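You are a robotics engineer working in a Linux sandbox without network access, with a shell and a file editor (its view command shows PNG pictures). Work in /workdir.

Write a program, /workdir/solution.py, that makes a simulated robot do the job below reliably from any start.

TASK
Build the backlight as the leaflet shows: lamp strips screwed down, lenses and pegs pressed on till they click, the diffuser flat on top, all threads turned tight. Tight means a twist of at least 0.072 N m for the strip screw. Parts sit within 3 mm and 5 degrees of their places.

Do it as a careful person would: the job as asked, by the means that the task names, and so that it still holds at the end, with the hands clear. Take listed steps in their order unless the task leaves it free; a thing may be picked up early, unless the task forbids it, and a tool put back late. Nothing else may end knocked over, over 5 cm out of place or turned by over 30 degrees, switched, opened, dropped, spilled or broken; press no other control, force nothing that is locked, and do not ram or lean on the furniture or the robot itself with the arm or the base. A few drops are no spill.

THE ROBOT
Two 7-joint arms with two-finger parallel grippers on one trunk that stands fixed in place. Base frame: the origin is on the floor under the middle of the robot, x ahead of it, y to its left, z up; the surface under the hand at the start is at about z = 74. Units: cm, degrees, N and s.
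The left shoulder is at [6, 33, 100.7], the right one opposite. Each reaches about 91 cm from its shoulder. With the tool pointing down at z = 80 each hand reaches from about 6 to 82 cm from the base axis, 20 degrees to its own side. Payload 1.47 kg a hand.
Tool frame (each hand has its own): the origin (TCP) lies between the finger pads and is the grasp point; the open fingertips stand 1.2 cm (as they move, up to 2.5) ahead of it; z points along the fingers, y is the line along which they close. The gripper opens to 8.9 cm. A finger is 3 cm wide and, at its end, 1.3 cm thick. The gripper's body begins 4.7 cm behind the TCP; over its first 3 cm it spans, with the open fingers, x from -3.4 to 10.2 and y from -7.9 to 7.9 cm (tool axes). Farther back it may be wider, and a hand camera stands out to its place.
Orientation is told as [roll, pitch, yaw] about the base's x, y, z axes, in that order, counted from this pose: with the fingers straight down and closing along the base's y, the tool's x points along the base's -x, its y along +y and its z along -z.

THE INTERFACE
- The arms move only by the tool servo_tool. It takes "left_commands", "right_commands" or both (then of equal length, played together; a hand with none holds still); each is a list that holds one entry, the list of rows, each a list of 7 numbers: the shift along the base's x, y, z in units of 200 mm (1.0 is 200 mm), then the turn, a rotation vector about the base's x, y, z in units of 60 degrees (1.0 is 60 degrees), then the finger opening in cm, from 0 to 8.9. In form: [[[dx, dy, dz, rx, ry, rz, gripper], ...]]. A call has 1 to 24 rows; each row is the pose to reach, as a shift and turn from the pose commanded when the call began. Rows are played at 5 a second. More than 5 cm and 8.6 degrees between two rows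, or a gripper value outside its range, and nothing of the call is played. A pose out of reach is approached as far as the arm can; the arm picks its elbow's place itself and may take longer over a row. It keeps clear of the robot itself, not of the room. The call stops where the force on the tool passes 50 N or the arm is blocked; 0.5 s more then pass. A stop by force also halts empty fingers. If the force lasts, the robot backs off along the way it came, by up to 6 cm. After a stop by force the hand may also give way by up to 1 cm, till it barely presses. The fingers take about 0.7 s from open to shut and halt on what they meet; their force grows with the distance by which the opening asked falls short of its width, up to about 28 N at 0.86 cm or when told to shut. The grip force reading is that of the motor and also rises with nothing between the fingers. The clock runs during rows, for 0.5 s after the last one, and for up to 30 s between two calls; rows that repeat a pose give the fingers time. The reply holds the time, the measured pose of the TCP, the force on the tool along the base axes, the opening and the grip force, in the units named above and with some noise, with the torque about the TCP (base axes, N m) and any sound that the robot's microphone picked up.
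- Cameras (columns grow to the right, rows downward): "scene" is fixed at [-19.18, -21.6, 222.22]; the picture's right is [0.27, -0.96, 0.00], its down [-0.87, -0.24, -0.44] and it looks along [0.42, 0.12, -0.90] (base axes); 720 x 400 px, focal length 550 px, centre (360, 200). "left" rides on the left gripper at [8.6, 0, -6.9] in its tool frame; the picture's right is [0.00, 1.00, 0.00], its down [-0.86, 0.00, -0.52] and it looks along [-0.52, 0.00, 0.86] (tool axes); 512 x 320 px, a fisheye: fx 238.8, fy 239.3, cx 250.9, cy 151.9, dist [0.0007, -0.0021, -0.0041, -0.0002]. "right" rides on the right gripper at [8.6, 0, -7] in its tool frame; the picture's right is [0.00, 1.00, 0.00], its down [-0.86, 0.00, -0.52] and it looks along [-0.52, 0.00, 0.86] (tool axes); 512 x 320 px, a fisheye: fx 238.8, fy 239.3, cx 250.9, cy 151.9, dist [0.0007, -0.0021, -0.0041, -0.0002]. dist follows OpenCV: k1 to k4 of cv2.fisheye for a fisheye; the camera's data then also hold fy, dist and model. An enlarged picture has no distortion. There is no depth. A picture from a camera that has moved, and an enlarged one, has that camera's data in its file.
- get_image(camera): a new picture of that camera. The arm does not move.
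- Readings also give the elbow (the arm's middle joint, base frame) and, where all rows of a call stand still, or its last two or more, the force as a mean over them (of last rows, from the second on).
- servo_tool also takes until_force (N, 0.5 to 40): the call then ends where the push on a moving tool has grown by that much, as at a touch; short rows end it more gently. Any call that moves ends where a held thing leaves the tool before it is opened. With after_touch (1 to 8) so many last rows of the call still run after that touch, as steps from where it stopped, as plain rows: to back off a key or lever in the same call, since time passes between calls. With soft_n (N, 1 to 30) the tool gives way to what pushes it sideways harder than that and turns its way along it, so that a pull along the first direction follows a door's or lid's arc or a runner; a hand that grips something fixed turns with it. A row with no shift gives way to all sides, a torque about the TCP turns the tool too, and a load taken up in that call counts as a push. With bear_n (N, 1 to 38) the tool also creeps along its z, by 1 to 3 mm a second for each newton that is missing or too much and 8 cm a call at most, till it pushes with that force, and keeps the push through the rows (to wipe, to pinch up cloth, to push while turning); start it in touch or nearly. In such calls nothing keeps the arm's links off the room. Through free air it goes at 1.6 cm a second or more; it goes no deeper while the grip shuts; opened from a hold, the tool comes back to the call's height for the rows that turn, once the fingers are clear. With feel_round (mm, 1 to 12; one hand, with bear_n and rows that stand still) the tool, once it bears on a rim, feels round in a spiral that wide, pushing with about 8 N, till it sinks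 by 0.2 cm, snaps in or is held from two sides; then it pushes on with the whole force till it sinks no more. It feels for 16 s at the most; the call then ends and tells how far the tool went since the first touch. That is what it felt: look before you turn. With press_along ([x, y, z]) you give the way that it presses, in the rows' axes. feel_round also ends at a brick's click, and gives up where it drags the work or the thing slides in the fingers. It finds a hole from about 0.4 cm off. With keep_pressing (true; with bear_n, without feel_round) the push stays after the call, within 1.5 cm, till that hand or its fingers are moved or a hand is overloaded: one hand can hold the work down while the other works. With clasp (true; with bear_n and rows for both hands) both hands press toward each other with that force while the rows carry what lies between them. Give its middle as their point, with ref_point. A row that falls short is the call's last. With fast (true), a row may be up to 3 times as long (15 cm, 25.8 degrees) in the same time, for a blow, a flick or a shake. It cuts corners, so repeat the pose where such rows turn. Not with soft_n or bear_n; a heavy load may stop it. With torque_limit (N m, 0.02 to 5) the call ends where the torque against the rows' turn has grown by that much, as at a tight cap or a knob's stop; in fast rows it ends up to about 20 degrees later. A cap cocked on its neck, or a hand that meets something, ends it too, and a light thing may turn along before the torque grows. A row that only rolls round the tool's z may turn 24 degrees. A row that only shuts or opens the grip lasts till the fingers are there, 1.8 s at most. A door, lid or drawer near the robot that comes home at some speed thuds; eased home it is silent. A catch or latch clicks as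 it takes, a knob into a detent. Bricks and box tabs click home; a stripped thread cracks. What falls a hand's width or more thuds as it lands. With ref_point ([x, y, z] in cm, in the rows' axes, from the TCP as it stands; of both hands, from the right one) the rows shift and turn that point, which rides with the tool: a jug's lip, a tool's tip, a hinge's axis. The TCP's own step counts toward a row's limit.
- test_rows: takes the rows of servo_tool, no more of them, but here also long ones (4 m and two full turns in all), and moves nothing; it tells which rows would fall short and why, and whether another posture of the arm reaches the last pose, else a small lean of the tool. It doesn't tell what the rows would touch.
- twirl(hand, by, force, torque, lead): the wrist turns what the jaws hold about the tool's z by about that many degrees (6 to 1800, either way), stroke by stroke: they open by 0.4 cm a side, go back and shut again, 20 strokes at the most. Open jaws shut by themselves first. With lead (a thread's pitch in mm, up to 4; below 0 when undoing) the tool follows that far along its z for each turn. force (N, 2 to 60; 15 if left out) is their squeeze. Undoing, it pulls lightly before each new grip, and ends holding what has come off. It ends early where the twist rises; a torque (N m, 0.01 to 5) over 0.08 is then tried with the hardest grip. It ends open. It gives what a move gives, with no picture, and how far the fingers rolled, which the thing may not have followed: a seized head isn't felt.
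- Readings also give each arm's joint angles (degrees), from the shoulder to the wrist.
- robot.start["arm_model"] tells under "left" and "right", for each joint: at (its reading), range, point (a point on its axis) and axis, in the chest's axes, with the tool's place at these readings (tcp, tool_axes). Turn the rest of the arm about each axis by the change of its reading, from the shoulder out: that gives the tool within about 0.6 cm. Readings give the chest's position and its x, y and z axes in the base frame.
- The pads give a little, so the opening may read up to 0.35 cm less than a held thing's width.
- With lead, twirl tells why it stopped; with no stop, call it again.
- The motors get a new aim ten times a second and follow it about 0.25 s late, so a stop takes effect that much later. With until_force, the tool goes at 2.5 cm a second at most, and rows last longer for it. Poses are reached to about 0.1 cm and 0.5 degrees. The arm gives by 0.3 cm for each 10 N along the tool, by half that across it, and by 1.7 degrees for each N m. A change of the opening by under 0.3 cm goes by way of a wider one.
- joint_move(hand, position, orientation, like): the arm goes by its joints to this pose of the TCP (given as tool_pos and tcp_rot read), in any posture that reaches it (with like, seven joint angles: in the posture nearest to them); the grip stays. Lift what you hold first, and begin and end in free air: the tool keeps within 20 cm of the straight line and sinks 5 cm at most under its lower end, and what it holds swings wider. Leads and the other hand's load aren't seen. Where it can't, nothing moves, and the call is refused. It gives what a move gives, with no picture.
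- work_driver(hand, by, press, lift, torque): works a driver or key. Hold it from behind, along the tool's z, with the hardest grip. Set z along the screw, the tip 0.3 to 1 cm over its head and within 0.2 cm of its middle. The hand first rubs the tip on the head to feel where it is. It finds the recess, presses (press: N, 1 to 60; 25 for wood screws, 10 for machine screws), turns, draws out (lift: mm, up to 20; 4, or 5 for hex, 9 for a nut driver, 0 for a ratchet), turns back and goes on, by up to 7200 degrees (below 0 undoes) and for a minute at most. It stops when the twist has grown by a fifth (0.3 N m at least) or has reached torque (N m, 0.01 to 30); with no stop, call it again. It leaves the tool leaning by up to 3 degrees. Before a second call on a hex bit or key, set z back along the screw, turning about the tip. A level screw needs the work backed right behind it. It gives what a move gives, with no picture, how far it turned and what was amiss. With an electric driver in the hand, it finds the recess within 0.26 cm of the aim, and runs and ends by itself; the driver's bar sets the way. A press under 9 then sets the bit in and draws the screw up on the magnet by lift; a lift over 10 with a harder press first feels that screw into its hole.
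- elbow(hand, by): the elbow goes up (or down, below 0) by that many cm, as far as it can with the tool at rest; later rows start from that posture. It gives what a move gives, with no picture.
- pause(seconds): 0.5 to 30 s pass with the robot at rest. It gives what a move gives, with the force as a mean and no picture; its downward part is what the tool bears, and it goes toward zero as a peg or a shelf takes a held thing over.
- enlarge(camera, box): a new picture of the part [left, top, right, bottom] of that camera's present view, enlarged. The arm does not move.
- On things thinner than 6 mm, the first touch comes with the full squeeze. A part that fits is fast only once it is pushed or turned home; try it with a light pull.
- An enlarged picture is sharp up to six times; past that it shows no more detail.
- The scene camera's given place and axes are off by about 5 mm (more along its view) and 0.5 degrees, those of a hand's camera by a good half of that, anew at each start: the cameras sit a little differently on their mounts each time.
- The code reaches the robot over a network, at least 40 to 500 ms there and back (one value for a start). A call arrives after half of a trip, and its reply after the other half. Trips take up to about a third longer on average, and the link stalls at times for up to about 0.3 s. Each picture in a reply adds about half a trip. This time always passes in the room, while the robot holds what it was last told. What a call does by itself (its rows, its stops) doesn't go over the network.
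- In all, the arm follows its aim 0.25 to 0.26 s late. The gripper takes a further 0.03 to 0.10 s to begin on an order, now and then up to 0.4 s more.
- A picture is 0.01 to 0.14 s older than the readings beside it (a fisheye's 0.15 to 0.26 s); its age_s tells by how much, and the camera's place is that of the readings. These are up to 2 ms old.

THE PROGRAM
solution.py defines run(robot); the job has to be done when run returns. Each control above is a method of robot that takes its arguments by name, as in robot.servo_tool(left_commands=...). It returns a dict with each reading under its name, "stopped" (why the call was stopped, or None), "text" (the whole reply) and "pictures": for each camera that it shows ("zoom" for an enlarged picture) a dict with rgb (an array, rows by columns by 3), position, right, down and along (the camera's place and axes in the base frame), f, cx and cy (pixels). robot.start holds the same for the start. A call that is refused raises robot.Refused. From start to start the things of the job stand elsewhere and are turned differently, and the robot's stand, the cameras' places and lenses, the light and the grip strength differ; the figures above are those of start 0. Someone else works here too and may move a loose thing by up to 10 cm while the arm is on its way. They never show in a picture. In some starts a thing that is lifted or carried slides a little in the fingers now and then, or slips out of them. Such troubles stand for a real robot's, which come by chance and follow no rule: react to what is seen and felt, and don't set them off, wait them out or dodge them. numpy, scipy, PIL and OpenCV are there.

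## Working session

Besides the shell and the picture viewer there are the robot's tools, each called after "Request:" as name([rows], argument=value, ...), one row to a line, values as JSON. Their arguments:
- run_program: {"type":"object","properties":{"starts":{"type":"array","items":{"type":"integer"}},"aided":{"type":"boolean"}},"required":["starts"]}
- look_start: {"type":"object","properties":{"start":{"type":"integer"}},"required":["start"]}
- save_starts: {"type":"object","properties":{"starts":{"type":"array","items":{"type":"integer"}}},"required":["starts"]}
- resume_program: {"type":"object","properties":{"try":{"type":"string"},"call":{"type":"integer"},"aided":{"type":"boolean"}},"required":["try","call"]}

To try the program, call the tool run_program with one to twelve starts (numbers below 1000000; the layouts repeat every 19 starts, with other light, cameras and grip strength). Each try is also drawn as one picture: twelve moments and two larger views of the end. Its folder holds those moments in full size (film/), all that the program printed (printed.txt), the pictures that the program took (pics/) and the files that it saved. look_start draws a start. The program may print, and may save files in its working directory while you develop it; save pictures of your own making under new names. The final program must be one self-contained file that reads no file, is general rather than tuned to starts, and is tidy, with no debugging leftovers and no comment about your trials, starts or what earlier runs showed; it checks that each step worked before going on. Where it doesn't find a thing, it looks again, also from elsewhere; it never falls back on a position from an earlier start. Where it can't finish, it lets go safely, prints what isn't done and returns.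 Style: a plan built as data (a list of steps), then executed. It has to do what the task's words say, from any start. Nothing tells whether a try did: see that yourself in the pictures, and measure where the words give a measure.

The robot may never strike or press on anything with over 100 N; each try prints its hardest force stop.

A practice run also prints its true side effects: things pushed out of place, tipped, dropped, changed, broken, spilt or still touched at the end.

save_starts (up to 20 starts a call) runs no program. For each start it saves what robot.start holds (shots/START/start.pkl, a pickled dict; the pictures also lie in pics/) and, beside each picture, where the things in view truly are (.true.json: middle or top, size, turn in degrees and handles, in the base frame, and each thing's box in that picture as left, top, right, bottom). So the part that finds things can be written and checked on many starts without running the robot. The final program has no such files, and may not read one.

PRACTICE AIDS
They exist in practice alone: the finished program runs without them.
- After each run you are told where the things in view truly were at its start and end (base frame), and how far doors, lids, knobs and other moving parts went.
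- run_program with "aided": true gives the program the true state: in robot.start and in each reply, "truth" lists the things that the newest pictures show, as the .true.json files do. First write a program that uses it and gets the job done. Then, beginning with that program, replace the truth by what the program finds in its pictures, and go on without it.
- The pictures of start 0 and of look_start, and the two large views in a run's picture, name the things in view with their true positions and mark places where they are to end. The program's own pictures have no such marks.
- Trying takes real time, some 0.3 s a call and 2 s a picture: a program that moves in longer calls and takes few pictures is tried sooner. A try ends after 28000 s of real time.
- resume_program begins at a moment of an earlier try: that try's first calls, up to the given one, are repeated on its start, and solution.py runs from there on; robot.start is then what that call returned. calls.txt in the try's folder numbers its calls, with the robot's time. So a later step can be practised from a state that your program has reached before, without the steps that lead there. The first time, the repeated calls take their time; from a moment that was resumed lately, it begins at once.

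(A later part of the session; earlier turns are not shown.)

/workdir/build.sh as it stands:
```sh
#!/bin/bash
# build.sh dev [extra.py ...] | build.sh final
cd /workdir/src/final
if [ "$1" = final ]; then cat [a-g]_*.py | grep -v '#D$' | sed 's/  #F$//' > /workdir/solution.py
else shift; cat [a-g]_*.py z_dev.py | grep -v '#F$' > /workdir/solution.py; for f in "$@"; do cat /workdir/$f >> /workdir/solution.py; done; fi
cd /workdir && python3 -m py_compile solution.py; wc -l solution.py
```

```bash
cd /workdir; W=230 ./lg.sh 047_start137 15 100; cat src/final/f_steps.py
```

```text
ends STRIP [17] [0.92] [44.74,35.77,76.02] y-0.1 t0
hold left [0,0,2.15] 0 1.8
sight STRIP [18] [0.87] [44.95,35.72,76.02] y-0.1 t0 d [0.2,-0.05,0]
long STRIP [17,18] [0.93,0.96] [44.76,35.73,75.78] y-0.1 t0
> l {uf: 4} [44.84,35.73,79.38,-0,0.3,-0.3] F [0,0,-0.3] w 2.77 
settled 3 [-0.02,-0.03,0.05,-0,0.12,-0.11]
> l {uf: 3} [44.62,35.79,77.99,0,0,0] F [-0.5,-0.3,-1.3] w 2.77 
settled 5 [-0.03,-0.04,-0.08,-0.5,-0.08,0.19]
grasp 1.79 [1.8] [-0.03,0,2.23]
> l {uf: 4.5} [44.9,35.68,81.03,0.5,0.2,-0.2] F [-0.3,-0.6,0] w 1.79 
> l {} [46.12,5.23,82.05,0,-0.1,-65.4] F [-1.9,-1.8,-0.6] w 0.47 STOP stopped in row 13 (left hand): the held thing left the tool; the commanded pose is now the measured one
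!! MISHAP lay a lamp strip on its pins the left hand lost what it held 
> l {uf: 5} [46.19,5.57,85.09,0.1,-0.1,-64.9] F [0.1,0,-0.7] w 0.47 
locate PAN [19] [0.79] [42.33,-6.02,74.9] y-90.1 t0
sight PAN_MARKS [20] [0.95] [42.31,-5.98,74.9] y-90.1 t0 d [-0.02,0.04,0]
== lay a lamp strip on its pins (4.5,)
locate STRIP [21] [0.87] [46.92,8.58,77.38] y-60.8 t1
sight STRIP [22] [0.92] [46.89,8.55,77.38] y-60.9 t1 d [-0.03,-0.03,0]
sight STRIP [22] [0.62] [46.88,8.54,77.38] y119.1 t1 d [-0.03,-0.04,0]
ends STRIP [22] [0.92] [46.89,8.55,77.38] y-60.9 t1
hold left [1.5,0,2.15] 180 0.61
sight STRIP [23] [0.86] [46.9,8.56,77.38] y-60.9 t1 d [0.01,0.02,0]
long STRIP [22,23] [0.91,0.89] [46.88,8.58,77.41] y-60.9 t0
> l {uf: 4} [47.66,7.08,81.02,0.2,-0.5,119] F [-0.3,-0.1,-0.3] w 2.79 
settled 2 [-0.01,-0.04,0.02,-0.1,-0.31,-0.17]
> l {uf: 3} [47.62,7.27,79.58,-0.2,-0.3,118.9] F [-0.4,0.2,0] w 2.79 
settled 0 [-0,-0,-0.02,0.2,0.09,0.23]
grasp 1.79 [1.8] [1.5,-0,2.17]
> l {uf: 4.5} [47.63,7.22,82.39,-0.2,-0.3,118.9] F [0.2,0.6,-0.2] w 1.79 
sight HOLE [24] [0.98] [42.29,-1.47,74.9] y-90.1 t0 d [-0.02,0.02,0]
sight STRIP [25] [0.82] [46.86,-5.76,79.72] y-90 t0 d [-0.01,0.18,0]
held strip STRIP [25] [0.82] [46.86,-5.76,79.72] y-90 t0 d [-0.01,0.18,0]
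settled 5 [0,-0.1,-0.04,-0.2,-0.09,-0.13]
> l {uf: 3} [46.79,-7.56,77.82,-0.1,-0.1,89.8] F [0.4,-0.1,0.3] w 1.79 STOP
strip height [0.01,0.09,0.54]
> l {bn: 2} [46.74,-7.62,77.74,-0.5,0,89.8] F [1.9,3.1,1.2] w 1.79 
strip height [-0.04,0.03,0.46]
> l {bn: 2} [46.74,-7.9,77.58,0,0,89.5] F [0.8,-0.5,2.1] w 0.61 STOP stops so far: 1,the hardest at 50 N stopped in row 9 (left hand): the force on the tool passed its limit at 50 N (the readings are from after the stop); the comm
!! MISHAP lay a lamp strip on its pins the left hand lost what it held 
> l {uf: 5} [46.6,-7.96,80.59,-0,-0.1,89.5] F [-0.8,-0.8,0.2] w 0.61  stops so far: 1,the hardest at 50 N
locate PAN [26] [0.85] [42.18,-6.11,74.9] y-90.7 t0
sight PAN_MARKS [27] [0.84] [42.17,-6.17,74.9] y-90.7 t0 d [-0.01,-0.06,0]
== lay a lamp strip on its pins (4.5,)
locate STRIP [28] [0.84] [46.66,-6.19,74.94] y-90.9 t1
elbow left [15.8,20.6,49.7,94.8,-35.6,76.6,104.7] [26,17.4,36.6,95.2,-30.5,74.2,101.7]
sight STRIP [29] [0.87] [46.66,-6.19,74.94] y-90.7 t1 d [0,0,0]
sight STRIP [29] [0.63] [46.66,-6.21,74.94] y89.3 t1 d [0,-0.02,0]
ends STRIP [29] [0.87] [46.66,-6.19,74.94] y-90.7 t1
hold left [4.5,0,2.15] 0 9.56
sight STRIP [30] [0.75] [46.63,-6.09,74.94] y-90.7 t1 d [-0.03,0.1,0]
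long STRIP [29,30] [0.86,0.9] [46.64,-6.26,75.06] y-90.7 t0
hold left [12.75,0,2.65] 180 2.05
sight STRIP [31] [0.52] [46.67,-6.27,75.06] y-90.7 t0 d [0.03,-0.01,0]
long STRIP [29,31] [0.87,0.52] [46.67,-6.25,75.07] y-90.7 t0
> l {uf: 4} [46.59,-18.97,79.12,0,-0.1,89.4] F [-0.2,0.1,-0.1] w 2.75  stops so far: 1,the hardest at 50 N
settled 2 [-0.01,0.04,-0.01,-0,-0.03,-0.1]
> l {uf: 3} [46.46,-18.96,77.78,0.1,-0.1,89.5] F [-0.5,-0.5,0.2] w 2.75  stops so far: 1,the hardest at 50 N
settled 3 [-0.01,-0.02,-0.01,0.4,-0.13,-0.1]
grasp 1.4 [1.5] [12.74,-0,2.63]
> l {uf: 4.5} [46.57,-19.11,80.72,-0.2,-0.4,89.4] F [-0.1,0,-0.6] w 1.4  stops so far: 1,the hardest at 50 N
> l {uf: 3} [29.52,1.97,80,-0.4,0.2,-0.4] F [0,-0.3,-0.1] w 1.4  stops so far: 1,the hardest at 50 N
locate STRIP [32] [0.84] [42.25,1.84,77.4] y179 t0
sight STRIP [33] [0.87] [42.18,1.83,77.4] y179.1 t0 d [-0.07,-0.02,0]
sight STRIP [33] [0.59] [42.16,1.83,77.4] y-0.9 t0 d [-0.09,-0.01,0]
ends STRIP [33] [0.87] [42.18,1.83,77.4] y179.1 t0
hold left [0,0,2.15] 0 1.8
sight STRIP [34] [0.95] [42.15,1.82,77.4] y179.1 t0 d [-0.02,-0.01,0]
long STRIP [33,34] [0.87,0.95] [42.17,1.82,77.37] y179.1 t0
> l {uf: 4} [42.14,2.01,80.94,0.4,0.1,-180.9] F [-0.1,-0.4,0] w 2.73  stops so far: 1,the hardest at 50 N
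settled 2 [0.05,0.01,-0.02,0.1,0.14,-0.03]
> l {uf: 3} [42.05,1.79,79.4,0,0.7,-181] F [0,0.5,0.4] w 2.73  stops so far: 1,the hardest at 50 N
settled 1 [-0.01,0.01,-0.02,-0,-0.36,0.07]
grasp 1.79 [1.8] [0.02,0,2.17]
> l {uf: 4.5} [42.28,1.88,82.39,-0.1,0.2,-180.9] F [-0.1,0.4,-1.3] w 1.79  stops so far: 1,the hardest at 50 N
sight HOLE [35] [0.98] [42.1,-10.72,74.9] y-90.7 t0 d [-0.02,-0.05,0]
sight STRIP [36] [0.9] [46.67,-6.22,79.81] y-90.9 t0 d [-0.07,0.02,0]
held strip STRIP [36] [0.9] [46.67,-6.22,79.81] y-90.9 t0 d [-0.07,0.02,0]
settled 5 [0.01,0.03,0.02,-0.2,0.16,-0.07]
> l {uf: 3} [46.71,-6.25,77.45,0.2,0.2,-90.6] F [0.3,0.4,0.1] w 1.79 STOP stops so far: 1,the hardest at 50 N
strip height [-0.01,0.04,0.18]
strip height [-0.01,0.04,0.18]
strip height [-0.01,0.04,0.18]
locate PAN [37] [0.82] [42.21,-6.32,74.9] y-90.7 t0
sight PAN_MARKS [38] [0.86] [42.2,-6.26,74.9] y-90.7 t0 d [-0.01,0.07,0]
sight STRIP [38] [0.86] [46.71,-6.29,75.1] y-90.7 t0 d [0.01,0.02,0]
strip ends [0.02,0.03]

# ---------------------------------------------------------------- the steps

TIGHT = 0.14  # N m, with a wide margin
STROKE = 290  # of the wrist as the fingers turn a screw
EDGE = Frame([-DIFFUSER_HALF[0], -5.5, -DIFFUSER_THICKNESS])  # where the diffuser is held
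HOOK_SLOPE, SLIDE_SLOPE = 31, 50  # of the finger as it goes under the plate, and as it slips out
GRIP_SLOPE = 13  # of the plate as the hand shuts; on a steeper one it would creep off the pad
CLASP_OPENING = 2.0  # of the hands as they take the plate between them
SET_SLOPE = 22  # of the plate as it is set down; this keeps the wrist high over the table


def from_above(spots):
    """The tools, either way round, whose fingertips are at these frames."""
    return [spot @ Frame(Z * tip_length(2), turn(Z * side) @ FLIP)
            for spot in spots for side in (0, 180)]


FINGERS = [2 * Y, -2 * Y]  # about where they are in the tool's frame
STRIP_HOLDS = from_above([Frame([along, 0, -0.35]) for along in np.arange(-6, 4.6, 1.5)])
CONNECTOR_HOLDS = from_above([CONNECTOR @ Frame(axes=axes) @ Frame(X * offset)
                              for axes in spun(0, 180, 90) for offset in (0, -1, 1)])
# Where the screwdriver can be held; the first hold faces its tip.
SIDE_HOLDS = from_above([Frame([along, 0, -0.7]) for along in (0, -2.5, -5, 2)])
END_HOLD = Frame(X * (-3.2 - tip_length(2)), np.c_[-Y, -Z, X])


def under(plate, slope, opening, depth=2.5):
    """The tool whose lower pad is under the plate's near edge, dipping by `slope` against it."""
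    pad = plate @ EDGE @ Frame(axes=turn(Y * slope) @ turn(Z * 35) @ np.c_[Y, Z, X])
    return pad @ Frame([0, opening / 2, depth - tip_length(opening)])


PINCHED = under(Frame(), 0, DIFFUSER_THICKNESS).inverse()  # the plate in the shut hand


def raised(plate, angle, pivot):
    """The plate with its near edge raised, turned about a line `pivot` beyond its middle."""
    return plate @ Frame(X * pivot, turn(Y * angle)) @ Frame(X * -pivot)


class Job(Picker):
    """The steps of the job. Each raises Mishap unless it has worked."""

    def get_ready(self):
        self.find_pan()
        self.feel_floor()
        for arm in self.active, self.other(self.active):
            self.calibrate(arm)
        self.find_mat()

    def line_up(self, arm, hover, mark, place, size, postures=UPRIGHT):
        """Hovers over the pan and corrects its place by a mark; finds it anew if that is gone."""
        for _ in range(3):
            self.use(arm).travel(hover(), self.clear_height)
            expected = self.pan @ Frame(place())
            found = sight(arm.zoom(expected.at, size), mark, expected, 1.6, 0.45, postures)
            if found and apart(found.at, expected.at) < 0.7:
                self.pan = found @ Frame(place()).inverse()
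                return
            self.find_pan()
        raise Mishap("its place in the pan was not seen")

    # Long things: the strips and the screwdriver

    def see_long(self, shape, first, goal):
        """Finds it, and tells from a closer look which end is which."""
        frame = self.locate(shape, spun(0, 360, 2), first, 2.0)
        arm = self.use(self.arm_for(frame.at, goal))
        arm.peer(frame.at, 34)
        view = arm.zoom(frame.at, 31)
        fits = [sight(view, shape, frame @ Frame(axes=end), 3, 0.4, spun(-2, 2.1, 0.5))
                for end in spun(0, 360, 180)]
        fits = [self.at_rest(view, shape, fit) for fit in fits if fit]
        frame = max(fits, key=lambda fit: shape.likeness(view, fit), default=None)
        note("ends", [view], shape, frame)  #D
        check(frame and view.match(shape, frame) > 0.55, "it is not where it was seen")
        return view, frame

    def hover_at(self, view, shape, frame, ways, width):
        """Hovers at the best way (arm, hold, goal) and looks again; gives frame and hold."""
        ways = [(arm, hold, goal) for arm, hold, goal in ways
                if arm.can_face(frame @ hold) and arm.can_face(goal @ hold)]
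        check(ways, "the hand cannot turn it far enough")
        spot = frame(X * np.mean([hold.at[0] for _, hold, _ in ways]))
        pegs = search(view, PEG, UPRIGHT, spot - Z * 0.5, 14, 0.06, 0.45)
        obstacles = self.obstacles(spot, spot[2] - STRIP_TOP)
        obstacles += [PEG.block(peg) for _, peg in pegs
                      if PEG.likeness(view, peg) > 0.45 and apart(peg.at, spot) > 1]

        def risk(way):
            arm, hold, goal = way
            tight = crowding(frame @ hold, width, PLAY, obstacles)
            fingers = (frame @ hold)(FINGERS)[:, None]
            tried = sum(max(0, 4 - apart(fingers, old).min(axis=1).mean()) for old in self.fumbles)
            stretch = max(0, 3 - arm.margin(frame(hold.at), goal(hold.at)))
            swing = abs(arm.pose_of(goal @ hold)[5] - arm.pose_of(frame @ hold)[5]) / 50
            lopsided = 0.02 * abs(hold.at[0]) + 0.3 * abs(hold.at[1]) + 0.3 * abs(hold.axes[0, 1])
            return tight + tried + stretch + swing + lopsided + 0.3 * (arm is not self.active)

        arm, hold, _ = min(ways, key=risk)
        log("   hold", arm.side, hold.at, hold.yaw, risk((arm, hold, _)))  #D
        self.use(arm).travel(back(frame @ hold, HOVER), self.clear_height, width + 1.0)
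        views = [view, arm.zoom(frame(0.7 * hold.at * X), 14)]
        near = sight(views[1], shape, frame, 2, 0.45)
        check(near, "it was moved while the hand came")
        frame = Frame(crossing(views, [frame.at, near.at]), frame.axes)
        frame = refine(views, shape, frame, (X, Y, Z), [frame.axes[:, 1], Z], (3.0, 1.2))
        note("long", views, shape, frame)  #D
        return frame, hold

    def grip_long(self, shape, frame, hold, width, allowance):
        """Tells whether the fingers got within `allowance` of the hold; if so, lifts the thing."""
        arm = self.active
        self.fumbles.append((frame @ hold)(FINGERS))
        if self.reach_in(arm, frame @ hold) > allowance or not arm.grasp(shape, frame, width):
            arm.move(back(arm.tool, 3))
            return False
        arm.lift(-arm.tool.axes[:, 2] if hold is END_HOLD else Z)
        self.fumbles = []
        return True

    def hover_at_strip(self, view, strip, holds, goals):
        face = Frame() if is_upright(strip) else OVER
        ways = product(self.arms, [face @ hold for hold in holds], [goal @ face for goal in goals])
        return self.hover_at(view, STRIP, strip, ways, STRIP_WIDTH)

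    def bridges(self):
        """Where a strip can wait, across the pan's walls."""
        return [self.pan @ Frame([-8, 0, PAN_RIM + STRIP_TOP], axes) for axes in spun(-90, 91, 180)]

    def bridge_strip(self, arm):
        face = OVER if arm.held.tilt < 90 else Frame()
        tool = min((bridge @ face @ arm.held.inverse() for bridge in self.bridges()),
                   key=lambda tool: abs(arm.pose_of(tool)[5] - arm.pose[5]))
        arm.travel(tool.moved(Z * 2), self.clear_height + 1 + (180 - tool.tilt) / 4)
        arm.shift(Z * -2, step=0.3, until_force=3)
        arm.release(STRIP_WIDTH + PLAY)
        arm.move(back(arm.tool, 4))
        self.troubles.append(self.pan.at)

    def turn_strip_over(self, giver):
        """The hands meet nearly level, and the other one takes the strip from its other face."""
        taker = self.other(giver)
        meeting = np.array([self.pan.at[0], 0, self.table + 26])
        giver.travel(Frame(meeting, leaning(90 * giver.sign, 65)), self.clear_height)
        strip = giver.tool @ giver.held
        spot = strip(strip.local(giver.tool(X * -5.5)) * X)
        tool = Frame(spot, leaning(90 * taker.sign, 65)) @ Frame(Z * (0.8 - tip_length(2)))
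        self.active = None
        taker.travel(back(tool, 10), 0, STRIP_WIDTH + 2.5)
        taker.move(back(tool, HOVER), step=2)
        self.take_over(taker, tool, strip, STRIP_WIDTH)
        self.bridge_strip(taker)

    def pick_strip(self, goal):
        """A strip that lies flat is too thin to grip; it is first propped up by its connector."""
        for _ in range(3):
            view, strip = self.see_long(STRIP, self.pan([-40, 3, 0]), goal.at)
            strip, hold = self.hover_at_strip(view, strip, STRIP_HOLDS, [goal])
            if not is_upright(strip):
                check(self.grip_long(STRIP, strip, hold, STRIP_WIDTH, 0.1), "it cannot be gripped")
                self.turn_strip_over(self.active)
                continue
            ground = max(map(self.ground, (strip @ hold)(FINGERS)))
            propped = strip(hold.at * X)[2] > ground + 0.5
            worth_trying = (propped, False, True)[len(self.fumbles) % 3]
            if worth_trying and self.grip_long(STRIP, strip, hold, STRIP_WIDTH, 0.1):
                return self.active
            strip, hold = self.hover_at_strip(view, strip, CONNECTOR_HOLDS, self.bridges())
            check(self.grip_long(STRIP, strip, hold, CONNECTOR_WIDTH, 0.3), "it cannot be gripped")
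            self.bridge_strip(self.active)
        raise Mishap("it cannot be gripped")

    def lower_strip(self, arm, tool):
        """Down onto the pins; if it lands on top of them, it is rubbed round till it sinks."""
        arm.move(tool.moved(Z * 1.1), step=1.5)
        arm.settle(tool.moved(Z * 1.1))
        arm.shift(Z * -1.3, step=0.2, until_force=3)
        for radius in 0.12, 0.22:
            height = arm.tool.at[2] - tool.at[2]
            log("   strip height", arm.tool.at - tool.at)  #D
            if height > 0.22:
                on_top = tool.moved(Z * height)
                rub = [on_top.moved(radius * heading(50 * k), Z * 4 * radius * np.sin(1.3 * k))
< truncated lines 272-474 >
...ly, arm.held.moved(Z * early)
        arm.shift(Z * 2.5)
        view = arm.zoom(arm.tool(tip - Z), 7)
        fits = [(bit, sight(view, bit, arm.tool @ Frame(tip), 4, 0.4)) for bit in BITS]
        fits = [(view.match(bit, frame), frame) for bit, frame in fits if frame]
        check(fits, "the screwdriver has slid in the fingers")
        tip = arm.tool.local(max(fits, key=lambda fit: fit[0])[1].at)
        log("   bit", np.array([fit[0] for fit in fits]))  #D
        log("   aim", tip, early)  #D
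        return Frame(tip, turn(np.degrees(np.cross(Z, unit(tip)))))

    def tighten(self, lane):
        """Turns the screwdriver on the screw till the bit is in the recess and the twist is up."""
        arm, head = self.right, STRIP_TOP + SCREW_HEAD
        if arm.load is not DRIVER:
            self.take_driver()
        for aside in 0 * X, *0.08 * heading(np.arange(9) * 137):
            bit = self.find_bit()
            over = self.pan([0, lane, head + 0.6]) + aside
            over -= 0.1 * heading(arm.outward(over) + 30)  # the turning tip creeps outward
            start = downward(over, arm.outward(over) + 65) @ bit.inverse()
            arm.move(start.moved(Z), start, step=1.5, rest=3)
            arm.point(bit.at, over)
            arm.shift(Z * -1.2, step=0.15, until_force=2)
            log("   touched", self.pan.local(arm.tool(bit.at)))  #D
            resists = arm.revolve(arm.tool(bit.at), -132, 6, bear_n=8, torque_limit=TIGHT)
            depth = head - self.pan.local(arm.tool(bit.at))[2]
            log("   stroke", wrap(start.yaw - arm.tool.yaw), resists, "depth", depth, self.pan.local(arm.tool(bit.at)), np.array(arm.force))  #D
            arm.revolve(arm.tool(bit.at), 3, 3)
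            if resists:  # a screw that is tight resists again at once
                resists = arm.revolve(arm.tool(bit.at), -24, 6, bear_n=8, torque_limit=TIGHT)
                log("   again", wrap(start.yaw - arm.tool.yaw), resists)  #D
                arm.revolve(arm.tool(bit.at), 3, 3)
            arm.shift(Z, step=0.25)
            arm.shift(Z * 2)
            if resists and 0.22 < depth < 0.55:
                return
        raise Mishap("it does not get tight")

    # The diffuser

    def seat(self):
        """The diffuser's frame when it lies on the pan, with its near edge at the right."""
        return self.pan @ Frame(Z * (PAN_RIM + DIFFUSER_THICKNESS), turn(Z * 180))

    def swing_out(self):
        """Takes the right hand to where it changes between pointing down and lying flat."""
        self.right.travel(downward(self.right.shoulder + [29, -25, 0], -190), 0, OPEN)

    def pick_diffuser(self, plate):
        """Hooks a finger under the near edge, raises that a little, and shuts the hand on it."""
        arm = self.use(self.right)
        self.swing_out()
        before = under(plate @ Frame(X * -3.5), HOOK_SLOPE, OPEN)
        arm.move(before.moved(Z * 8))
        near = sight(arm.zoom(plate(X * -6), 30), DIFFUSER_END, plate, 22, 0.5)
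        check(near and apart(near.at, plate.at) < 0.8, "it was moved while the hand came")
        hooked = under(plate.moved(Z * -0.3), HOOK_SLOPE, OPEN)
        blocked = arm.move(before, hooked, step=1.5, until_force=6)
        check(not blocked, "the finger met something under it")
        arm.move(*[under(raised(plate, angle, 13.5), slope - angle, OPEN)
                   for angle, slope in np.linspace((1, HOOK_SLOPE), (5, GRIP_SLOPE), 5)],
                 step=1.2, swing=4, rest=0)
        reach = tip_length(0) - tip_length(OPEN)  # the fingers get longer as they shut
        arm.servo([arm.pose_of(back(arm.tool, reach * share)) for share in (0.6, 1)], [OPEN, 0])
        check(arm.grasp(DIFFUSER, arm.tool @ PINCHED, DIFFUSER_THICKNESS), "the fingers missed it")
        return arm

    def see_held_diffuser(self):
        """The left camera tells how the plate has sagged and slid in the right hand."""
        arm = self.right
        view = self.left.zoom(self.pan([-1, 0, PAN_RIM]), 50)
        guesses = [raised(arm.tool @ arm.held, sag, -DIFFUSER_HALF[0]) for sag in (0, 4, 8)]
        fits = [sight(view, DIFFUSER, guess, 12, 0.2, spun(-16, 16.1, 2)) for guess in guesses]
        fits = [refine([view], DIFFUSER, fit, (X, Y, Z), (X, Y, Z)) for fit in fits if fit]
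        plate = max(fits, key=lambda fit: view.match(DIFFUSER, fit), default=None)
        note("held plate", [view], DIFFUSER, plate, arm.tool @ arm.held)  #D
        check(plate and view.match(DIFFUSER, plate) > 0.5, "it is not seen in the hand")
        arm.held = arm.tool.inverse() @ plate
        return plate

    def lower_diffuser(self):
        """With the far edge on the pan: opens the hand, lowers the near edge and slips out."""
        arm, seat = self.right, self.seat()
        plate, hinge = arm.tool @ PINCHED, seat @ Frame(X * DIFFUSER_HALF[0])
        grips = np.linspace(DIFFUSER_THICKNESS, OPEN, 14).tolist()
        arm.load, arm.grip = None, OPEN
        arm.servo([arm.pose_of(under(plate, 0, grip)) for grip in grips[1:] + [OPEN]], grips)
        fall = np.degrees(np.arcsin(seat.local((plate @ EDGE).at)[2] / (2 * DIFFUSER_HALF[0]))) - 5
        stages = np.linspace((0, 0), (fall, fall + SLIDE_SLOPE - plate.tilt), 9)
        arm.move(*[under(raised(hinge, -angle, 0) @ hinge.inverse() @ plate, slope, OPEN)
                   for angle, slope in stages], step=1.2, swing=5)
        away = -seat.axes[:, 0]
        arm.shift(2.6 * away - Z, step=0.5, until_force=5)
        arm.shift(2 * away + Z, step=1)
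        self.leave_diffuser()

    def leave_diffuser(self):
        self.right.shift(Z * 10)
        self.swing_out()
        self.right.park()

    def find_diffuser(self, first):
        """Its frame, the way round that is nearest to the seat's; it may lie a little aslant."""
        plate = self.locate(DIFFUSER, spun(-30, 150, 2), first, 3.3)
        if apart(plate.at, self.active.tool(self.active.eye.camera.at)) > 5:
            self.look_down(plate.at, 37)
        view = self.active.zoom(plate.at, 46)
        fits = [refine([view], DIFFUSER, plate, shifts, turns, (3.0, 1.5))
                for shifts, turns in (((X, Y), [Z]), ((X, Y, Z), (X, Y, Z)))]
        plate = fits[int(view.match(DIFFUSER, fits[1]) > view.match(DIFFUSER, fits[0]) + 0.05)]
        note("plate", [view], DIFFUSER, plate)  #D
        return plate

    def carry_diffuser(self, short):
        """Swings the held plate over the pan, till its far edge hangs over that of `short`."""
        arm = self.right
        start = arm.tool @ arm.held @ Frame(X * -2)
        goal = raised(short, SET_SLOPE, DIFFUSER_HALF[0])
        swing = Rotation.from_matrix(goal.axes @ start.axes.T).as_rotvec(degrees=True)
        way = [start.moved(share * (goal.at - start.at) + Z * 8, share * swing)
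               for share in np.linspace(0, 1, 10)]
        arm.move(*[frame @ arm.held.inverse() for frame in way], step=2, swing=4)

    def lay_diffuser(self):
        plate = self.find_diffuser(self.pan([33, 2, 0]))
        if apart(plate.at, self.pan.at) < 22:  # it has slipped onto the pan
            return
        arm = self.pick_diffuser(plate)
        self.active = self.left
        self.find_pan()
        self.left.peer(self.pan([-8, 0, PAN_RIM]), 40)
        short = self.seat() @ Frame(X * -0.6)
        self.carry_diffuser(short)
        for height in 2.0, 1.3:
            goal = raised(short, self.see_held_diffuser().tilt, DIFFUSER_HALF[0])
            arm.move(goal.moved(Z * height) @ arm.held.inverse(), step=1, swing=2)
        arm.settle(goal.moved(Z * 1.3) @ arm.held.inverse())
        arm.shift(Z * -1.6, step=0.3)
        arm.shift(short.axes[:, 0] * 0.7, step=0.1, until_force=2)
        self.lower_diffuser()

    def give_up_diffuser(self):
        """Lays the held plate on the pan by touch alone."""
        arm, seat = self.right, self.seat()
        if apart(arm.tool(arm.held.at), seat.at) > 8:
            self.carry_diffuser(seat)
        low = raised(seat, SET_SLOPE, DIFFUSER_HALF[0]) @ arm.held.inverse()
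        arm.move(low.moved(Z * 4), low.moved(Z), step=1, swing=2, until_force=4)
        self.lower_diffuser()

    def nudge_diffuser(self, plate):
        """Pushes the plate's edge in where it is farthest out, by 6 cm at most."""
        seat, (length, width) = self.seat(), DIFFUSER_HALF
        plate = Frame([*plate.at[:2], seat.at[2]], turn(Z * plate.yaw))
        spots = [Frame(axes=turn(Z * 90 * side)) @ Frame([out, share * (half - 5), 0])
                 for side, (out, half) in enumerate([(length, width), (width, length)] * 2)
                 for share in (-1, 0, 1)]
        pushes = [(-(plate @ spot).local(seat(spot.at))[0], plate @ spot) for spot in spots
                  if any(arm.margin(plate(spot.at)) > 0 for arm in self.arms)]
        excess, edge = max(pushes, key=lambda push: push[0])
        way = edge(np.outer([0.8, -min(excess + 0.2, 6)], X) + X * FINGER_HALF_WIDTH)
        beside_pan = (abs(self.pan.local(way)[:, :2]) - PAN_HALF).max(axis=1).min() > 2.5
        arm = self.use(self.arm_for(*way))
        tool = downward(way[0] + Z * (tip_length(0) - (0.8 if beside_pan else 0.05)),
                        arm.in_line(edge.yaw, edge.at))
        arm.travel(back(tool, HOVER), self.clear_height, 0)
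        if self.reach_in(arm, tool) < 0.3 + 0.3 * beside_pan:
            arm.shift(way[1] - way[0], step=0.3, until_force=3.5)
            arm.shift(edge.axes[:, 0] * 0.5)
        log("   nudged", plate.local(edge.at), excess, beside_pan, edge.local(arm.tool.at))  #D
        arm.shift(Z * 4)

    def clasp(self, middle, moves):
        """The hands press toward each other and shift and turn what is between them."""
        rows = [[x / 20, y / 20, z / 20, 0, 0, yaw / 60, CLASP_OPENING] for x, y, z, yaw in moves]
        reply = self.robot.servo_tool(
            left_commands=[rows], right_commands=[rows], bear_n=9, clasp=True,
            ref_point=(middle - self.right.tool.at).tolist())
        for arm in self.arms:
            arm.read(reply)
            arm.say("clasp")  #D

    def lift_diffuser_in(self, plate):
        """Takes the plate by its ends, between both hands, over the guides; tells if they reach."""
        seat, tools = self.seat(), []
        for arm in self.arms:
            end = plate(X * arm.sign * (DIFFUSER_HALF[0] + FINGER_HALF_WIDTH + 0.6))
            end[2] = seat.at[2] - 0.6 + tip_length(CLASP_OPENING)
            tools.append(downward(end, arm.in_line(plate.yaw, end)))
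        if min(arm.margin(tool.at) for arm, tool in zip(self.arms, tools)) < 1:
            return False
        self.active = None
        for arm, tool in zip(self.arms, tools):
            arm.travel(tool.moved(Z * HOVER), self.clear_height, CLASP_OPENING)
        free = all(self.reach_in(*way, relief=0.03) < 0.55 for way in zip(self.arms, tools))
        if free:
            self.clasp(plate.at, np.zeros((8, 4)))
            middle = (self.left.tool.at + self.right.tool.at) / 2
            up = np.array([0, 0, 1.5, 0])
            across = np.r_[(seat.at - middle)[:2], 0, seat.yaw - plate.yaw]
            self.clasp(middle, [*np.zeros((3, 4)), *np.linspace(0, up, 4)[1:],
                                *np.linspace(up, up + across, 15)[1:], up + across,
                                *np.linspace(up + across, across + up / 3, 4)[1:]])
        for arm in self.arms:
            arm.shift(0.5 * heading(bearing(arm.tool.at - self.other(arm).tool.at)), until_force=4)
        for arm in self.arms:
            arm.shift(Z * 5)
        return free

    def feel_diffuser(self, plate, rub):
        """Tells by a touch whether it lies flat; if not, `rub` drags it home with a wiggle."""
        seat = self.seat()
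        arm = self.use(self.arm_for(plate.at, seat.at))
        tool = downward(np.r_[plate.at[:2], seat.at[2] + tip_length(0)], arm.outward(seat.at))
        arm.travel(back(tool, 2), self.clear_height, 0)
        height = arm.feel(2.5, step=0.15, force=2) - seat.at[2]
        offset = seat.local(tool.at) * [1, 1, 0]
        flat = abs(height) < 0.17 and np.linalg.norm(offset) < 1.2
        log("   seat", offset, plate.yaw - seat.yaw, height)  #D
        if rub and not flat:
            way = [offset * X * share + 0.45 * Y * np.sin(k * np.pi / 2)
                   for k, share in enumerate(np.linspace(1, -0.15, 21))]
            way += [0.02 * k * heading(50 * k) for k in range(20, -1, -1)]
            arm.move(*[arm.tool.moved(seat.axes @ (spot - offset)) for spot in way],
                     step=0.4, bear_n=3)
        arm.shift(Z * 5)
        return flat

    def seat_diffuser(self):
        """Looks and feels whether the plate lies flat between the guides; if not, works it in."""
        plate, rub = self.seat(), False
        for _ in range(8):
            plate = self.find_diffuser(plate.at)
            near = apart(plate.at, self.pan.at) < 1.5 and abs(plate.yaw - self.seat().yaw) < 4
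            rub = near and not rub
            if near and self.feel_diffuser(plate, rub):
                return
            if not rub and not self.lift_diffuser_in(plate):
                self.nudge_diffuser(plate)
        raise Mishap("it does not drop between the guides")

    def book(self, shape, place):
        self.fitted.append((shape, place))
        self.wanted[shape] -= 1

    def let_go(self):
        """Takes the hands up and puts down what they still hold."""
        if self.right.load is DIFFUSER:
            self.give_up_diffuser()
        elif lies_flat(self.right.pose):
            self.right.move(back(self.right.tool, 5), step=1.0)
            self.leave_diffuser()
        for arm in self.right, self.left:
            if arm is self.active or self.active is None:
                with suppress(Mishap):
                    if arm.move(back(arm.tool, 3), step=1.0, until_force=5):
                        arm.release(min(OPEN, arm.opening + PLAY))
                        arm.move(back(arm.tool, 3), step=1.0, until_force=15)
        for arm in self.arms:
            if arm.load is STRIP:
                self.bridge_strip(self.use(arm))
            elif arm.load is DRIVER:
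                self.lay_driver()
            elif arm.load:
                self.set_down(self.use(arm))

    def recover(self):
        """After a mishap: hands free, and a fresh look round where it happened."""
        self.troubles.append((self.active or self.left).tool.at)
        self.let_go()
        if any(self.wanted.values()):
            self.find_pan()
        if self.driver_out:
            self.pull_driver_out()
        elif not self.wanted[STRIP] and any(self.wanted.values()):
            self.scan(self.troubles[-1])

    def withdraw(self):
        for _ in range(3):
            with suppress(*TROUBLES):
                self.let_go()
                break
        for arm in self.arms:
            with suppress(Mishap):
                arm.park()
```

```bash
cd /workdir; cat src/final/c_arm.py; cat src/final/g_run.py
```

```text
# ---------------------------------------------------------------- an arm

OPEN = 8.9
FINGER_HALF_WIDTH = 1.6
FLIP = np.diag([1.0, -1.0, -1.0])
LEVEL_TOOL = np.diag([-1.0, 1.0, -1.0])  # the tool's axes when its roll, pitch and yaw read zero


def tip_length(opening):
    """How far the fingertips stand ahead of the TCP."""
    return 5.5 * np.sqrt(1 - ((opening - 1.8) / 11) ** 2) - 3.0


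@cache
def hand_points(width, play):
    """Points on the hand, in the tool's frame, as its fingers shut on a thing of this width."""
    across = np.linspace(*span(FINGER_HALF_WIDTH), 22)
    outline = [(x, up) for x in across for up in (0, 1)]
    outline += [(x, up) for x in span(FINGER_HALF_WIDTH) for up in np.r_[0.15:1.8:0.15, 2:7:0.5]]
    fingers = [(x, side * y / 2, tip_length(2) - up) for x, up in outline for side in (-1, 1)
               for y in np.linspace(width, width + play + (1.5 if up < 1 else 2.6), 4)]
    body = [(x, y, -4.3) for x in (-3.6, 0, 3.6) for y in np.linspace(-8.8, 8.8, 13)]
    camera = [(11.2, y, z) for y in (-3, 0, 3) for z in (-4.5, -9)]
    wrist = [5 * heading(angle) - Z * z for angle in range(0, 360, 30) for z in (10, 15, 20)]
    return np.array(fingers + body + camera + wrist)


def downward(at, yaw):
    """The tool pointing down, with its camera on the side toward `yaw`."""
    return Frame(at, turn(Z * yaw) @ FLIP)


def lies_flat(pose):
    return abs(pose[3]) > 30


class Arm:
    """Moves one arm. A pose is x, y, z, roll, pitch and a yaw that counts the wrist's windings."""

    WRIST_RANGE = 155  # either way, with the tool pointing down

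    def __init__(self, robot, side):
        self.robot, self.side, self.sign = robot, side, 1 if side == "left" else -1
        self.shoulder = np.array([6.0, 33.0 * self.sign, 100.7])
        self.fix = np.zeros(6)  # the correction of its camera's mounting
        self.grip = OPEN
        self.load = self.held = None  # the shape in the fingers, and its frame in the tool's
        self.lean = 0  # the tool's lean at which that thing can be set down
        self.clicked = False
        self.read(robot.start)
        self.eye = View(robot.get_image(camera=side)["pictures"][side])
        self.eye.camera = self.tool.inverse() @ self.eye.camera

    def read(self, reply):
        self.reply = reply  #D
        at, angles, self.joints, self.opening, self.force = (
            reply[f"{self.side}_{name}"]
            for name in ("tool_pos", "tcp_rot", "joint angles", "opening", "contact_force"))
        turned = Rotation.from_euler("xyz", angles, degrees=True).as_matrix()
        self.tool = Frame(at, turned @ LEVEL_TOOL)
        self.pose = self.pose_of(self.tool, self.sign * self.joints[6])
        self.clicked |= "heard: snap" in reply["text"]

    def outward(self, point):
        return bearing(point - self.shoulder)

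    def in_line(self, yaw, point):
        """This yaw or the opposite one, whichever winds the wrist less at the point."""
        return wrap(2 * yaw, 2 * self.outward(point)) / 2

    def pose_of(self, tool, winding=None):
        """The wrist is wound least with the tool down, but far round with the hand lying flat."""
        pose = np.r_[tool.at, Rotation.from_matrix(tool.axes @ FLIP).as_euler("xyz", degrees=True)]
        if winding is None:
            winding = 170 * self.sign * lies_flat(pose)
        return np.r_[pose[:5], wrap(pose[5], self.outward(tool.at) + winding)]

    def margin(self, *points):
        """By how much the worst of these points lies within the reach of the upright tool."""
        distance = apart(points, self.shoulder)
        return min(distance.min() - 23, 71 - distance.max())

    def slack(self, tool):
        """How much farther out the wrist could go."""
        return 71 - apart(tool(Z * -20), self.shoulder)

    def within(self, point, nearest, farthest):
        """The point, moved into this range of distances from the shoulder."""
        distance = apart(point, self.shoulder)
        change = np.clip(distance, nearest, farthest) - distance
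        return point + change * heading(self.outward(point))

    def can_face(self, tool):
        winding = wrap(tool.yaw - self.outward(tool.at))
        return abs(winding) < self.WRIST_RANGE and not lies_flat(self.pose_of(tool))

    def rows(self, poses, grips=None):
        turns = Rotation.from_euler("xyz", np.array(poses)[:, 3:], degrees=True)
        turns = turns * Rotation.from_euler("xyz", self.pose[3:], degrees=True).inv()
        shifts = np.array(poses)[:, :3] - self.pose[:3]
        grips = grips or [self.grip] * len(poses)
        rows = np.c_[shifts / 20, turns.as_rotvec(degrees=True) / 60, grips]
        return {f"{self.side}_commands": [rows.tolist()]}

    def servo(self, poses, grips=None, **options):
        """Plays one call; tells whether it ended at the force or the torque that was asked."""
        try:
            reply = self.robot.servo_tool(**self.rows(poses, grips), **options)
        except self.robot.Refused as refusal:
            raise Mishap(f"the {self.side} arm's move was refused: {refusal}")
        self.read(reply)
        self.say(options) if options or reply["stopped"] or "heard" in reply["text"] else None  #D
        dropped = "left the tool" in reply["text"]
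        self.check_load(dropped)
        if dropped:  # the robot tells late of a loss that is known already
            return self.servo(poses, grips, **options)
        expected = "feel_round" in options and "it sank" in reply["text"]
        check(not reply["stopped"] or "asked" in reply["stopped"] or expected, reply["stopped"])
        return bool(reply["stopped"])

    def pace(self, stops, step, swing):
        """The way from here through these poses, in steps and swings of this size at most."""
        poses = [self.pose]
        for stop in stops:
            change = stop - poses[-1]
            count = max(0.5, np.linalg.norm(change[:3]) / step, abs(change[3:]).sum() / swing)
            poses += list(np.linspace(poses[-1], stop, int(np.ceil(count)) + 1)[1:])
        return poses[1:]

    def follow(self, stops, step=4.5, swing=8.0, rest=1, **options):
        """Goes through these poses; tells whether it ended early, as `options` ask."""
        while stops:
            start, poses = self.pose, self.pace(stops, step, swing)
            batch, stops = poses + poses[-1:] * rest, []
            if len(batch) > 24:
                batch, stops = poses[:20], poses[20:]
            if self.servo(batch, **options):
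                return True
            miss = batch[-1] - self.pose
            if np.linalg.norm(miss[:3]) > 2 or abs(wrap(miss[3:])).max() > 20:
                log("   SHORT", self.pose, batch[-1], np.array(self.joints), [l for l in self.reply["text"].split("\n") if "hand" in l])  #D
                self.back_out([start, *batch])
                raise Mishap(f"the {self.side} arm fell short")
        return False

    def back_out(self, way):
        """Goes back along the part of the way that was made, so as not to stay in a dead end."""
        reached = np.linalg.norm(np.array(way) - self.pose, axis=1).argmin()
        self.servo(self.pace(way[:max(1, reached)][::-1], 4.5, 8.0)[:24])
        log("   backed out", self.pose, way[0])  #D

    def move(self, *tools, **options):
        return self.follow([self.pose_of(tool) for tool in tools], **options)

    def shift(self, vector, **options):
        return self.follow([self.pose + np.r_[vector, 0, 0, 0]], **options)

    @property
    def overhang(self):
        """How far a held screwdriver stands out beyond the fingertips."""
        return max(0, (self.held @ DRIVER_TIP).at[2] - tip_length(2)) if self.load is DRIVER else 0

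    def route(self, tool, height):
        """Up to `height` at least, across with little lean and wide of the shoulder, and down."""
        height += self.overhang
        end = self.pose_of(tool)
        start, over = self.pose.copy(), end.copy()
        top = max(start[2], end[2], height)
        start[2], over[2] = np.clip([start[2] + 6, end[2] + 6], height, top)
        start[:3] -= heading(self.outward(start[:3])) * max(0, 3 - self.slack(self.tool))
        first, last = (np.r_[self.within(p[:3], 25, 70), p[3], np.clip(p[4], -20, 1), p[5]]
                       for p in (start, over))
        nearest = min(32, apart([first, last], self.shoulder).mean())
        middle = (first + last) / 2
        middle[:3] = self.within(np.r_[middle[:2], top], nearest, 70)
        stops = [start, first, middle, last, over, end]
        return [a for a, b in zip(stops, stops[1:]) if (a != b).any()] + [end]

    def raise_elbow(self):
        """The elbow drifts down as the hand goes to and fro, and the wrist loses range by that."""
        if abs(self.joints[4]) > 35 and self.tool.tilt > 155:
            was = self.joints  #D
            with suppress(self.robot.Refused):
                self.read(self.robot.elbow(hand=self.side, by=30))
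            log("   elbow", self.side, np.array(was), np.array(self.joints))  #D

    def unwind(self):
        """In free air, untwists the upper arm: twisted, it runs into the shoulder's limit."""
        if abs(self.joints[2]) > 70 and not self.load:
            angles = Rotation.from_matrix(self.tool.axes @ LEVEL_TOOL).as_euler("xyz", degrees=True)
            like = [-self.sign * self.outward(self.tool.at), 0, 0, 110, 0, 70, self.joints[6]]
            was = self.joints, self.pose  #D
            with suppress(self.robot.Refused):
                self.read(self.robot.joint_move(hand=self.side, position=self.tool.at.tolist(),
                                                orientation=angles.tolist(), like=like))
            log("   unwind", self.side, np.array(was[0]), np.array(self.joints), was[1], self.pose - was[1], self.reply["stopped"])  #D

    def travel(self, tool, height, grip=None, **options):
        """Goes there by way of `height`; tells whether it ended early, as `options` ask."""
        self.grip = self.grip if grip is None else grip
        self.raise_elbow()
        if self.follow(self.route(tool, height), 3 if self.load else 4.5, rest=2, **options):
            return True
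        self.raise_elbow()
        return False

    def reaches(self, *tools):
        """Asks the robot whether the arm can go to the first pose and on through the others."""
        stops = [self.pose, *self.route(tools[0], 0), *map(self.pose_of, tools[1:])]
        poses = [pose for a, b in zip(stops, stops[1:]) for pose in np.linspace(a, b, 4)[1:]]
        reply = self.robot.test_rows(**self.rows(poses))
        log("   REFUSED", self.side, self.pose, self.reply[self.side + "_joint angles"], stops[-1], reply["text"][:400].replace("\n", "|")) if "would fall short" in reply["text"] else None  #D
        return "would fall short" not in reply["text"]

    def settle(self, tool, within=0.05):
        """Creeps onto the pose, since the joints stick a little."""
        for _ in range(6):
            miss = self.pose_of(tool) - self.pose
            if np.linalg.norm(miss * [1, 1, 1, 0.05, 0.05, 0.1]) < within:
                break
            self.follow([self.pose + 0.6 * miss], rest=0)
        log("   settled", _, self.pose_of(tool) - self.pose)  #D
        check(np.linalg.norm(tool.at - self.tool.at) < 0.25, f"the {self.side} arm is held up")

    def point(self, tip, target):
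        """Creeps till `tip`, which is given in the tool's frame, is at the target."""
        for _ in range(10):
            miss = target - self.tool(tip)
            if np.linalg.norm(miss) < 0.07:
                break
            self.shift(0.6 * miss, rest=0)
        log("   pointed", _, target - self.tool(tip))  #D

    def feel(self, depth, step, force):
        """Goes down till the fingertips touch, by `depth` at most; gives their height."""
        self.shift(Z * -depth, step=step, until_force=force)
        return self.tool.at[2] - tip_length(self.opening)

    def set_grip(self, opening):
        self.grip = opening
        self.servo([self.pose] * 3)

    def grasp(self, shape, frame, *widths):
        """Shuts on the thing at `frame`; opens again unless it has one of these widths."""
        self.held = self.tool.inverse() @ frame
        self.held.at[1] *= abs(self.held.at[1]) > 0.3  # the fingers centre it
        self.set_grip(max(0, min(widths) - 1.2))
        log("   grasp", self.opening, np.array(widths), self.held.at)  #D
        slack = {STRIP: 0.4, DRIVER: 0.6}.get(shape, min(0.2, min(widths) / 2))
        if min(widths) - slack < self.opening < max(widths) + slack:
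            self.load = shape
        else:
            self.release(max(widths) + 1.0)
        return self.load is shape

    def lift(self, up=Z):
        """Lifts what was gripped; lets go if it holds fast, or is too heavy for a small part."""
        start = self.pose
        held_back = self.shift(up * 3, step=1.0, rest=3, until_force=4.5)
        if held_back or (isinstance(self.load, Part) and self.force[2] < -1.5):
            self.follow([start], step=1.0, until_force=4.5)
            self.release(self.opening + 1.0)
            self.shift(up * 4)
            raise Stuck("it does not come loose")

    def revolve(self, point, angle, step, **options):
        """Turns the tool about the plumb line through the point; tells whether it ended early."""
        pivot, angles = Frame(point), np.linspace(0, angle, int(np.ceil(abs(angle) / step)) + 1)
        return self.move(*[pivot.moved(rotation=Z * angle) @ pivot.inverse() @ self.tool
                           for angle in angles[1:]], **options)

    def check_load(self, dropped=False):
        if self.load and (dropped or self.opening < self.grip + 0.1):
            self.load = None
            raise Mishap(f"the {self.side} hand lost what it held")

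    def release(self, opening):
        self.load = None
        self.set_grip(opening)

    def zoom(self, point, size):
        """An enlarged picture of about `size` cm round the point."""
        point = self.tool.local(point)
        middle, half = self.eye.project(point), max(16, size * self.eye.scale(point) / 2)
        limits = np.tile(self.eye.rgb.shape[1::-1], 2)
        box = np.rint(np.r_[middle - half, middle + half].clip(0, limits)).astype(int)
        check((box[2:] - box[:2]).min() > 10, "the place to look at is out of sight")
        reply = self.robot.enlarge(camera=self.side, box=box.tolist())
        return View(reply["pictures"]["zoom"], self.fix)

    def peer(self, point, distance):
        """Brings the camera straight over the point, with the wrist at a comfortable place."""
        def effort(yaw):
            wrist = point - 11 * heading(yaw)
            return (max(0, abs(apart(wrist, self.shoulder) - 47) - 9) + max(0, 30 - wrist[0])
                    + abs(yaw - self.pose[5]) / 60)

        yaw = min(self.outward(point) + np.arange(-120, 121, 15), key=effort)
        axes = turn(Z * yaw) @ turn(Y * -19) @ FLIP
        tool = Frame(point + Z * distance - axes @ self.eye.camera.at, axes)
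        self.travel(tool, 0, None if self.load else OPEN)
        self.unwind()

    def park(self):
        spot = self.shoulder + [24, 22 * self.sign, 0]
        self.travel(downward(spot, self.outward(spot)), 0)
        self.unwind()


# ---------------------------------------------------------------- the plan

ATTEMPTS = 10


def make_plan():
    """The leaflet's steps in their order: what is to be done, the step, and its arguments."""
    return [
        ("find the pan and set the cameras right", Job.get_ready, ()),
        *[("lay a lamp strip on its pins", Job.lay_strip, (lane,)) for lane in LANES],
        *[("start a screw by hand", Job.start_screw, (lane,)) for lane in LANES],
        *[("spin a screw down", Job.spin_down, (lane,)) for lane in LANES],
        *[("turn a screw tight", Job.tighten, (lane,)) for lane in LANES],
        ("put the screwdriver back", Job.put_driver_back, ()),
        *[("press a lens on", Job.press_on, (LENS, (x, lane))) for x in LEDS for lane in LANES],
        *[("press a peg in", Job.press_on, (PEG, (x, 0))) for x in PEG_HOLES],
        ("lay the diffuser on top", Job.lay_diffuser, ()),
        ("seat the diffuser between the guides", Job.seat_diffuser, ()),
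    ]


def carry_out(job, task, step, arguments):
    for _ in range(ATTEMPTS):
        try:
            log("==", task, arguments[-1:])  #D
            step(job, *arguments)
            return True
        except TROUBLES as mishap:
            print(f"{task}: {mishap}")
            log("!! MISHAP", task, mishap, "" if isinstance(mishap, Mishap) else traceback.format_exc())  #D
        try:
            job.recover()
        except TROUBLES as mishap:
            print(f"while recovering: {mishap}")
            log("!! RECOVER", mishap, "" if isinstance(mishap, Mishap) else traceback.format_exc())  #D
    return False


def run(robot):
    robot = Recorder(robot)  #D
    job, plan = Job(robot), make_plan()
    plan = dev_plan(job, plan)  #D
    while plan and carry_out(job, *plan[0]):
        plan.pop(0)
        job.troubles.clear()
        checkpoint(job, plan)  #D
    job.withdraw()
    for task, _, _ in plan:
        print("Not done:", task)
```

```bash
cd /workdir; ./build.sh final; awk 'length>100' solution.py; grep -n "log(\|note(\|#D\|#F\|open(\|pickle\|Recorder\|truth\|traceback" solution.py; python3 -m pyflakes solution.py 2>&1 | head; sed -n 1,60p solution.py; cp -r src/final src/final_047; cp solution.py tmp/solution_final_048.py
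```

```text
2179 solution.py
251:        red, green, blue = np.log(np.median(sample(self.rgb, self.project(points)), axis=0) + 10)
268:            shade = cv2.GaussianBlur(np.log(self.rgb.astype(np.float32) + 20), (0, 0), blur)
332:            return 1e-3 * amounts @ amounts - np.mean([np.log(e + 0.03).mean() for e in edges])
383:        red, green, blue = np.log(sample(view.rgb, view.project(middle)) + 10.0).T
508:        colour, (low, high) = view.colour(frame(spots)), np.log(np.add(self.brightness, 10))
1810:        red, green, _ = np.log(flat.rgb + 10.0).transpose(2, 0, 1)
python3.13: No module named pyflakes
"""Builds the television backlight: strips, screws, lenses, pegs and diffuser.

Things are found by fitting their edges to the hand cameras' pictures. The job is a list of steps
(see make_plan); each step checks its own result and is tried again after a mishap.
Lengths are in cm, angles in degrees and forces in N.
"""
from contextlib import suppress
from dataclasses import dataclass, field
from functools import cache
from heapq import heapify, heappop, heappush
from itertools import product

import cv2
import numpy as np
from scipy.optimize import least_squares, minimize
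from scipy.spatial.transform import Rotation

X, Y, Z = np.eye(3)


class Mishap(Exception):
    """A step did not go as it should."""


class Stuck(Mishap):
    """The thing in the fingers holds fast."""


TROUBLES = Mishap, ValueError, IndexError, cv2.error  # a misleading picture can upset a fit


def check(condition, trouble):
    if not condition:
        raise Mishap(trouble)


# ---------------------------------------------------------------- geometry

def unit(v):
    return v / np.linalg.norm(v, axis=-1, keepdims=True)


def wrap(angle, near=0.0):
    """The same angle, within half a turn of `near`."""
    return near + (angle - near + 180) % 360 - 180


def heading(angle):
    angle = np.radians(angle)
    return np.stack([np.cos(angle), np.sin(angle), 0 * angle], axis=-1)


def bearing(v):
    return np.degrees(np.arctan2(v[1], v[0]))


def apart(a, b):
    """Distance as seen from above."""
    return np.linalg.norm(np.asarray(a)[..., :2] - np.asarray(b)[..., :2], axis=-1)
```

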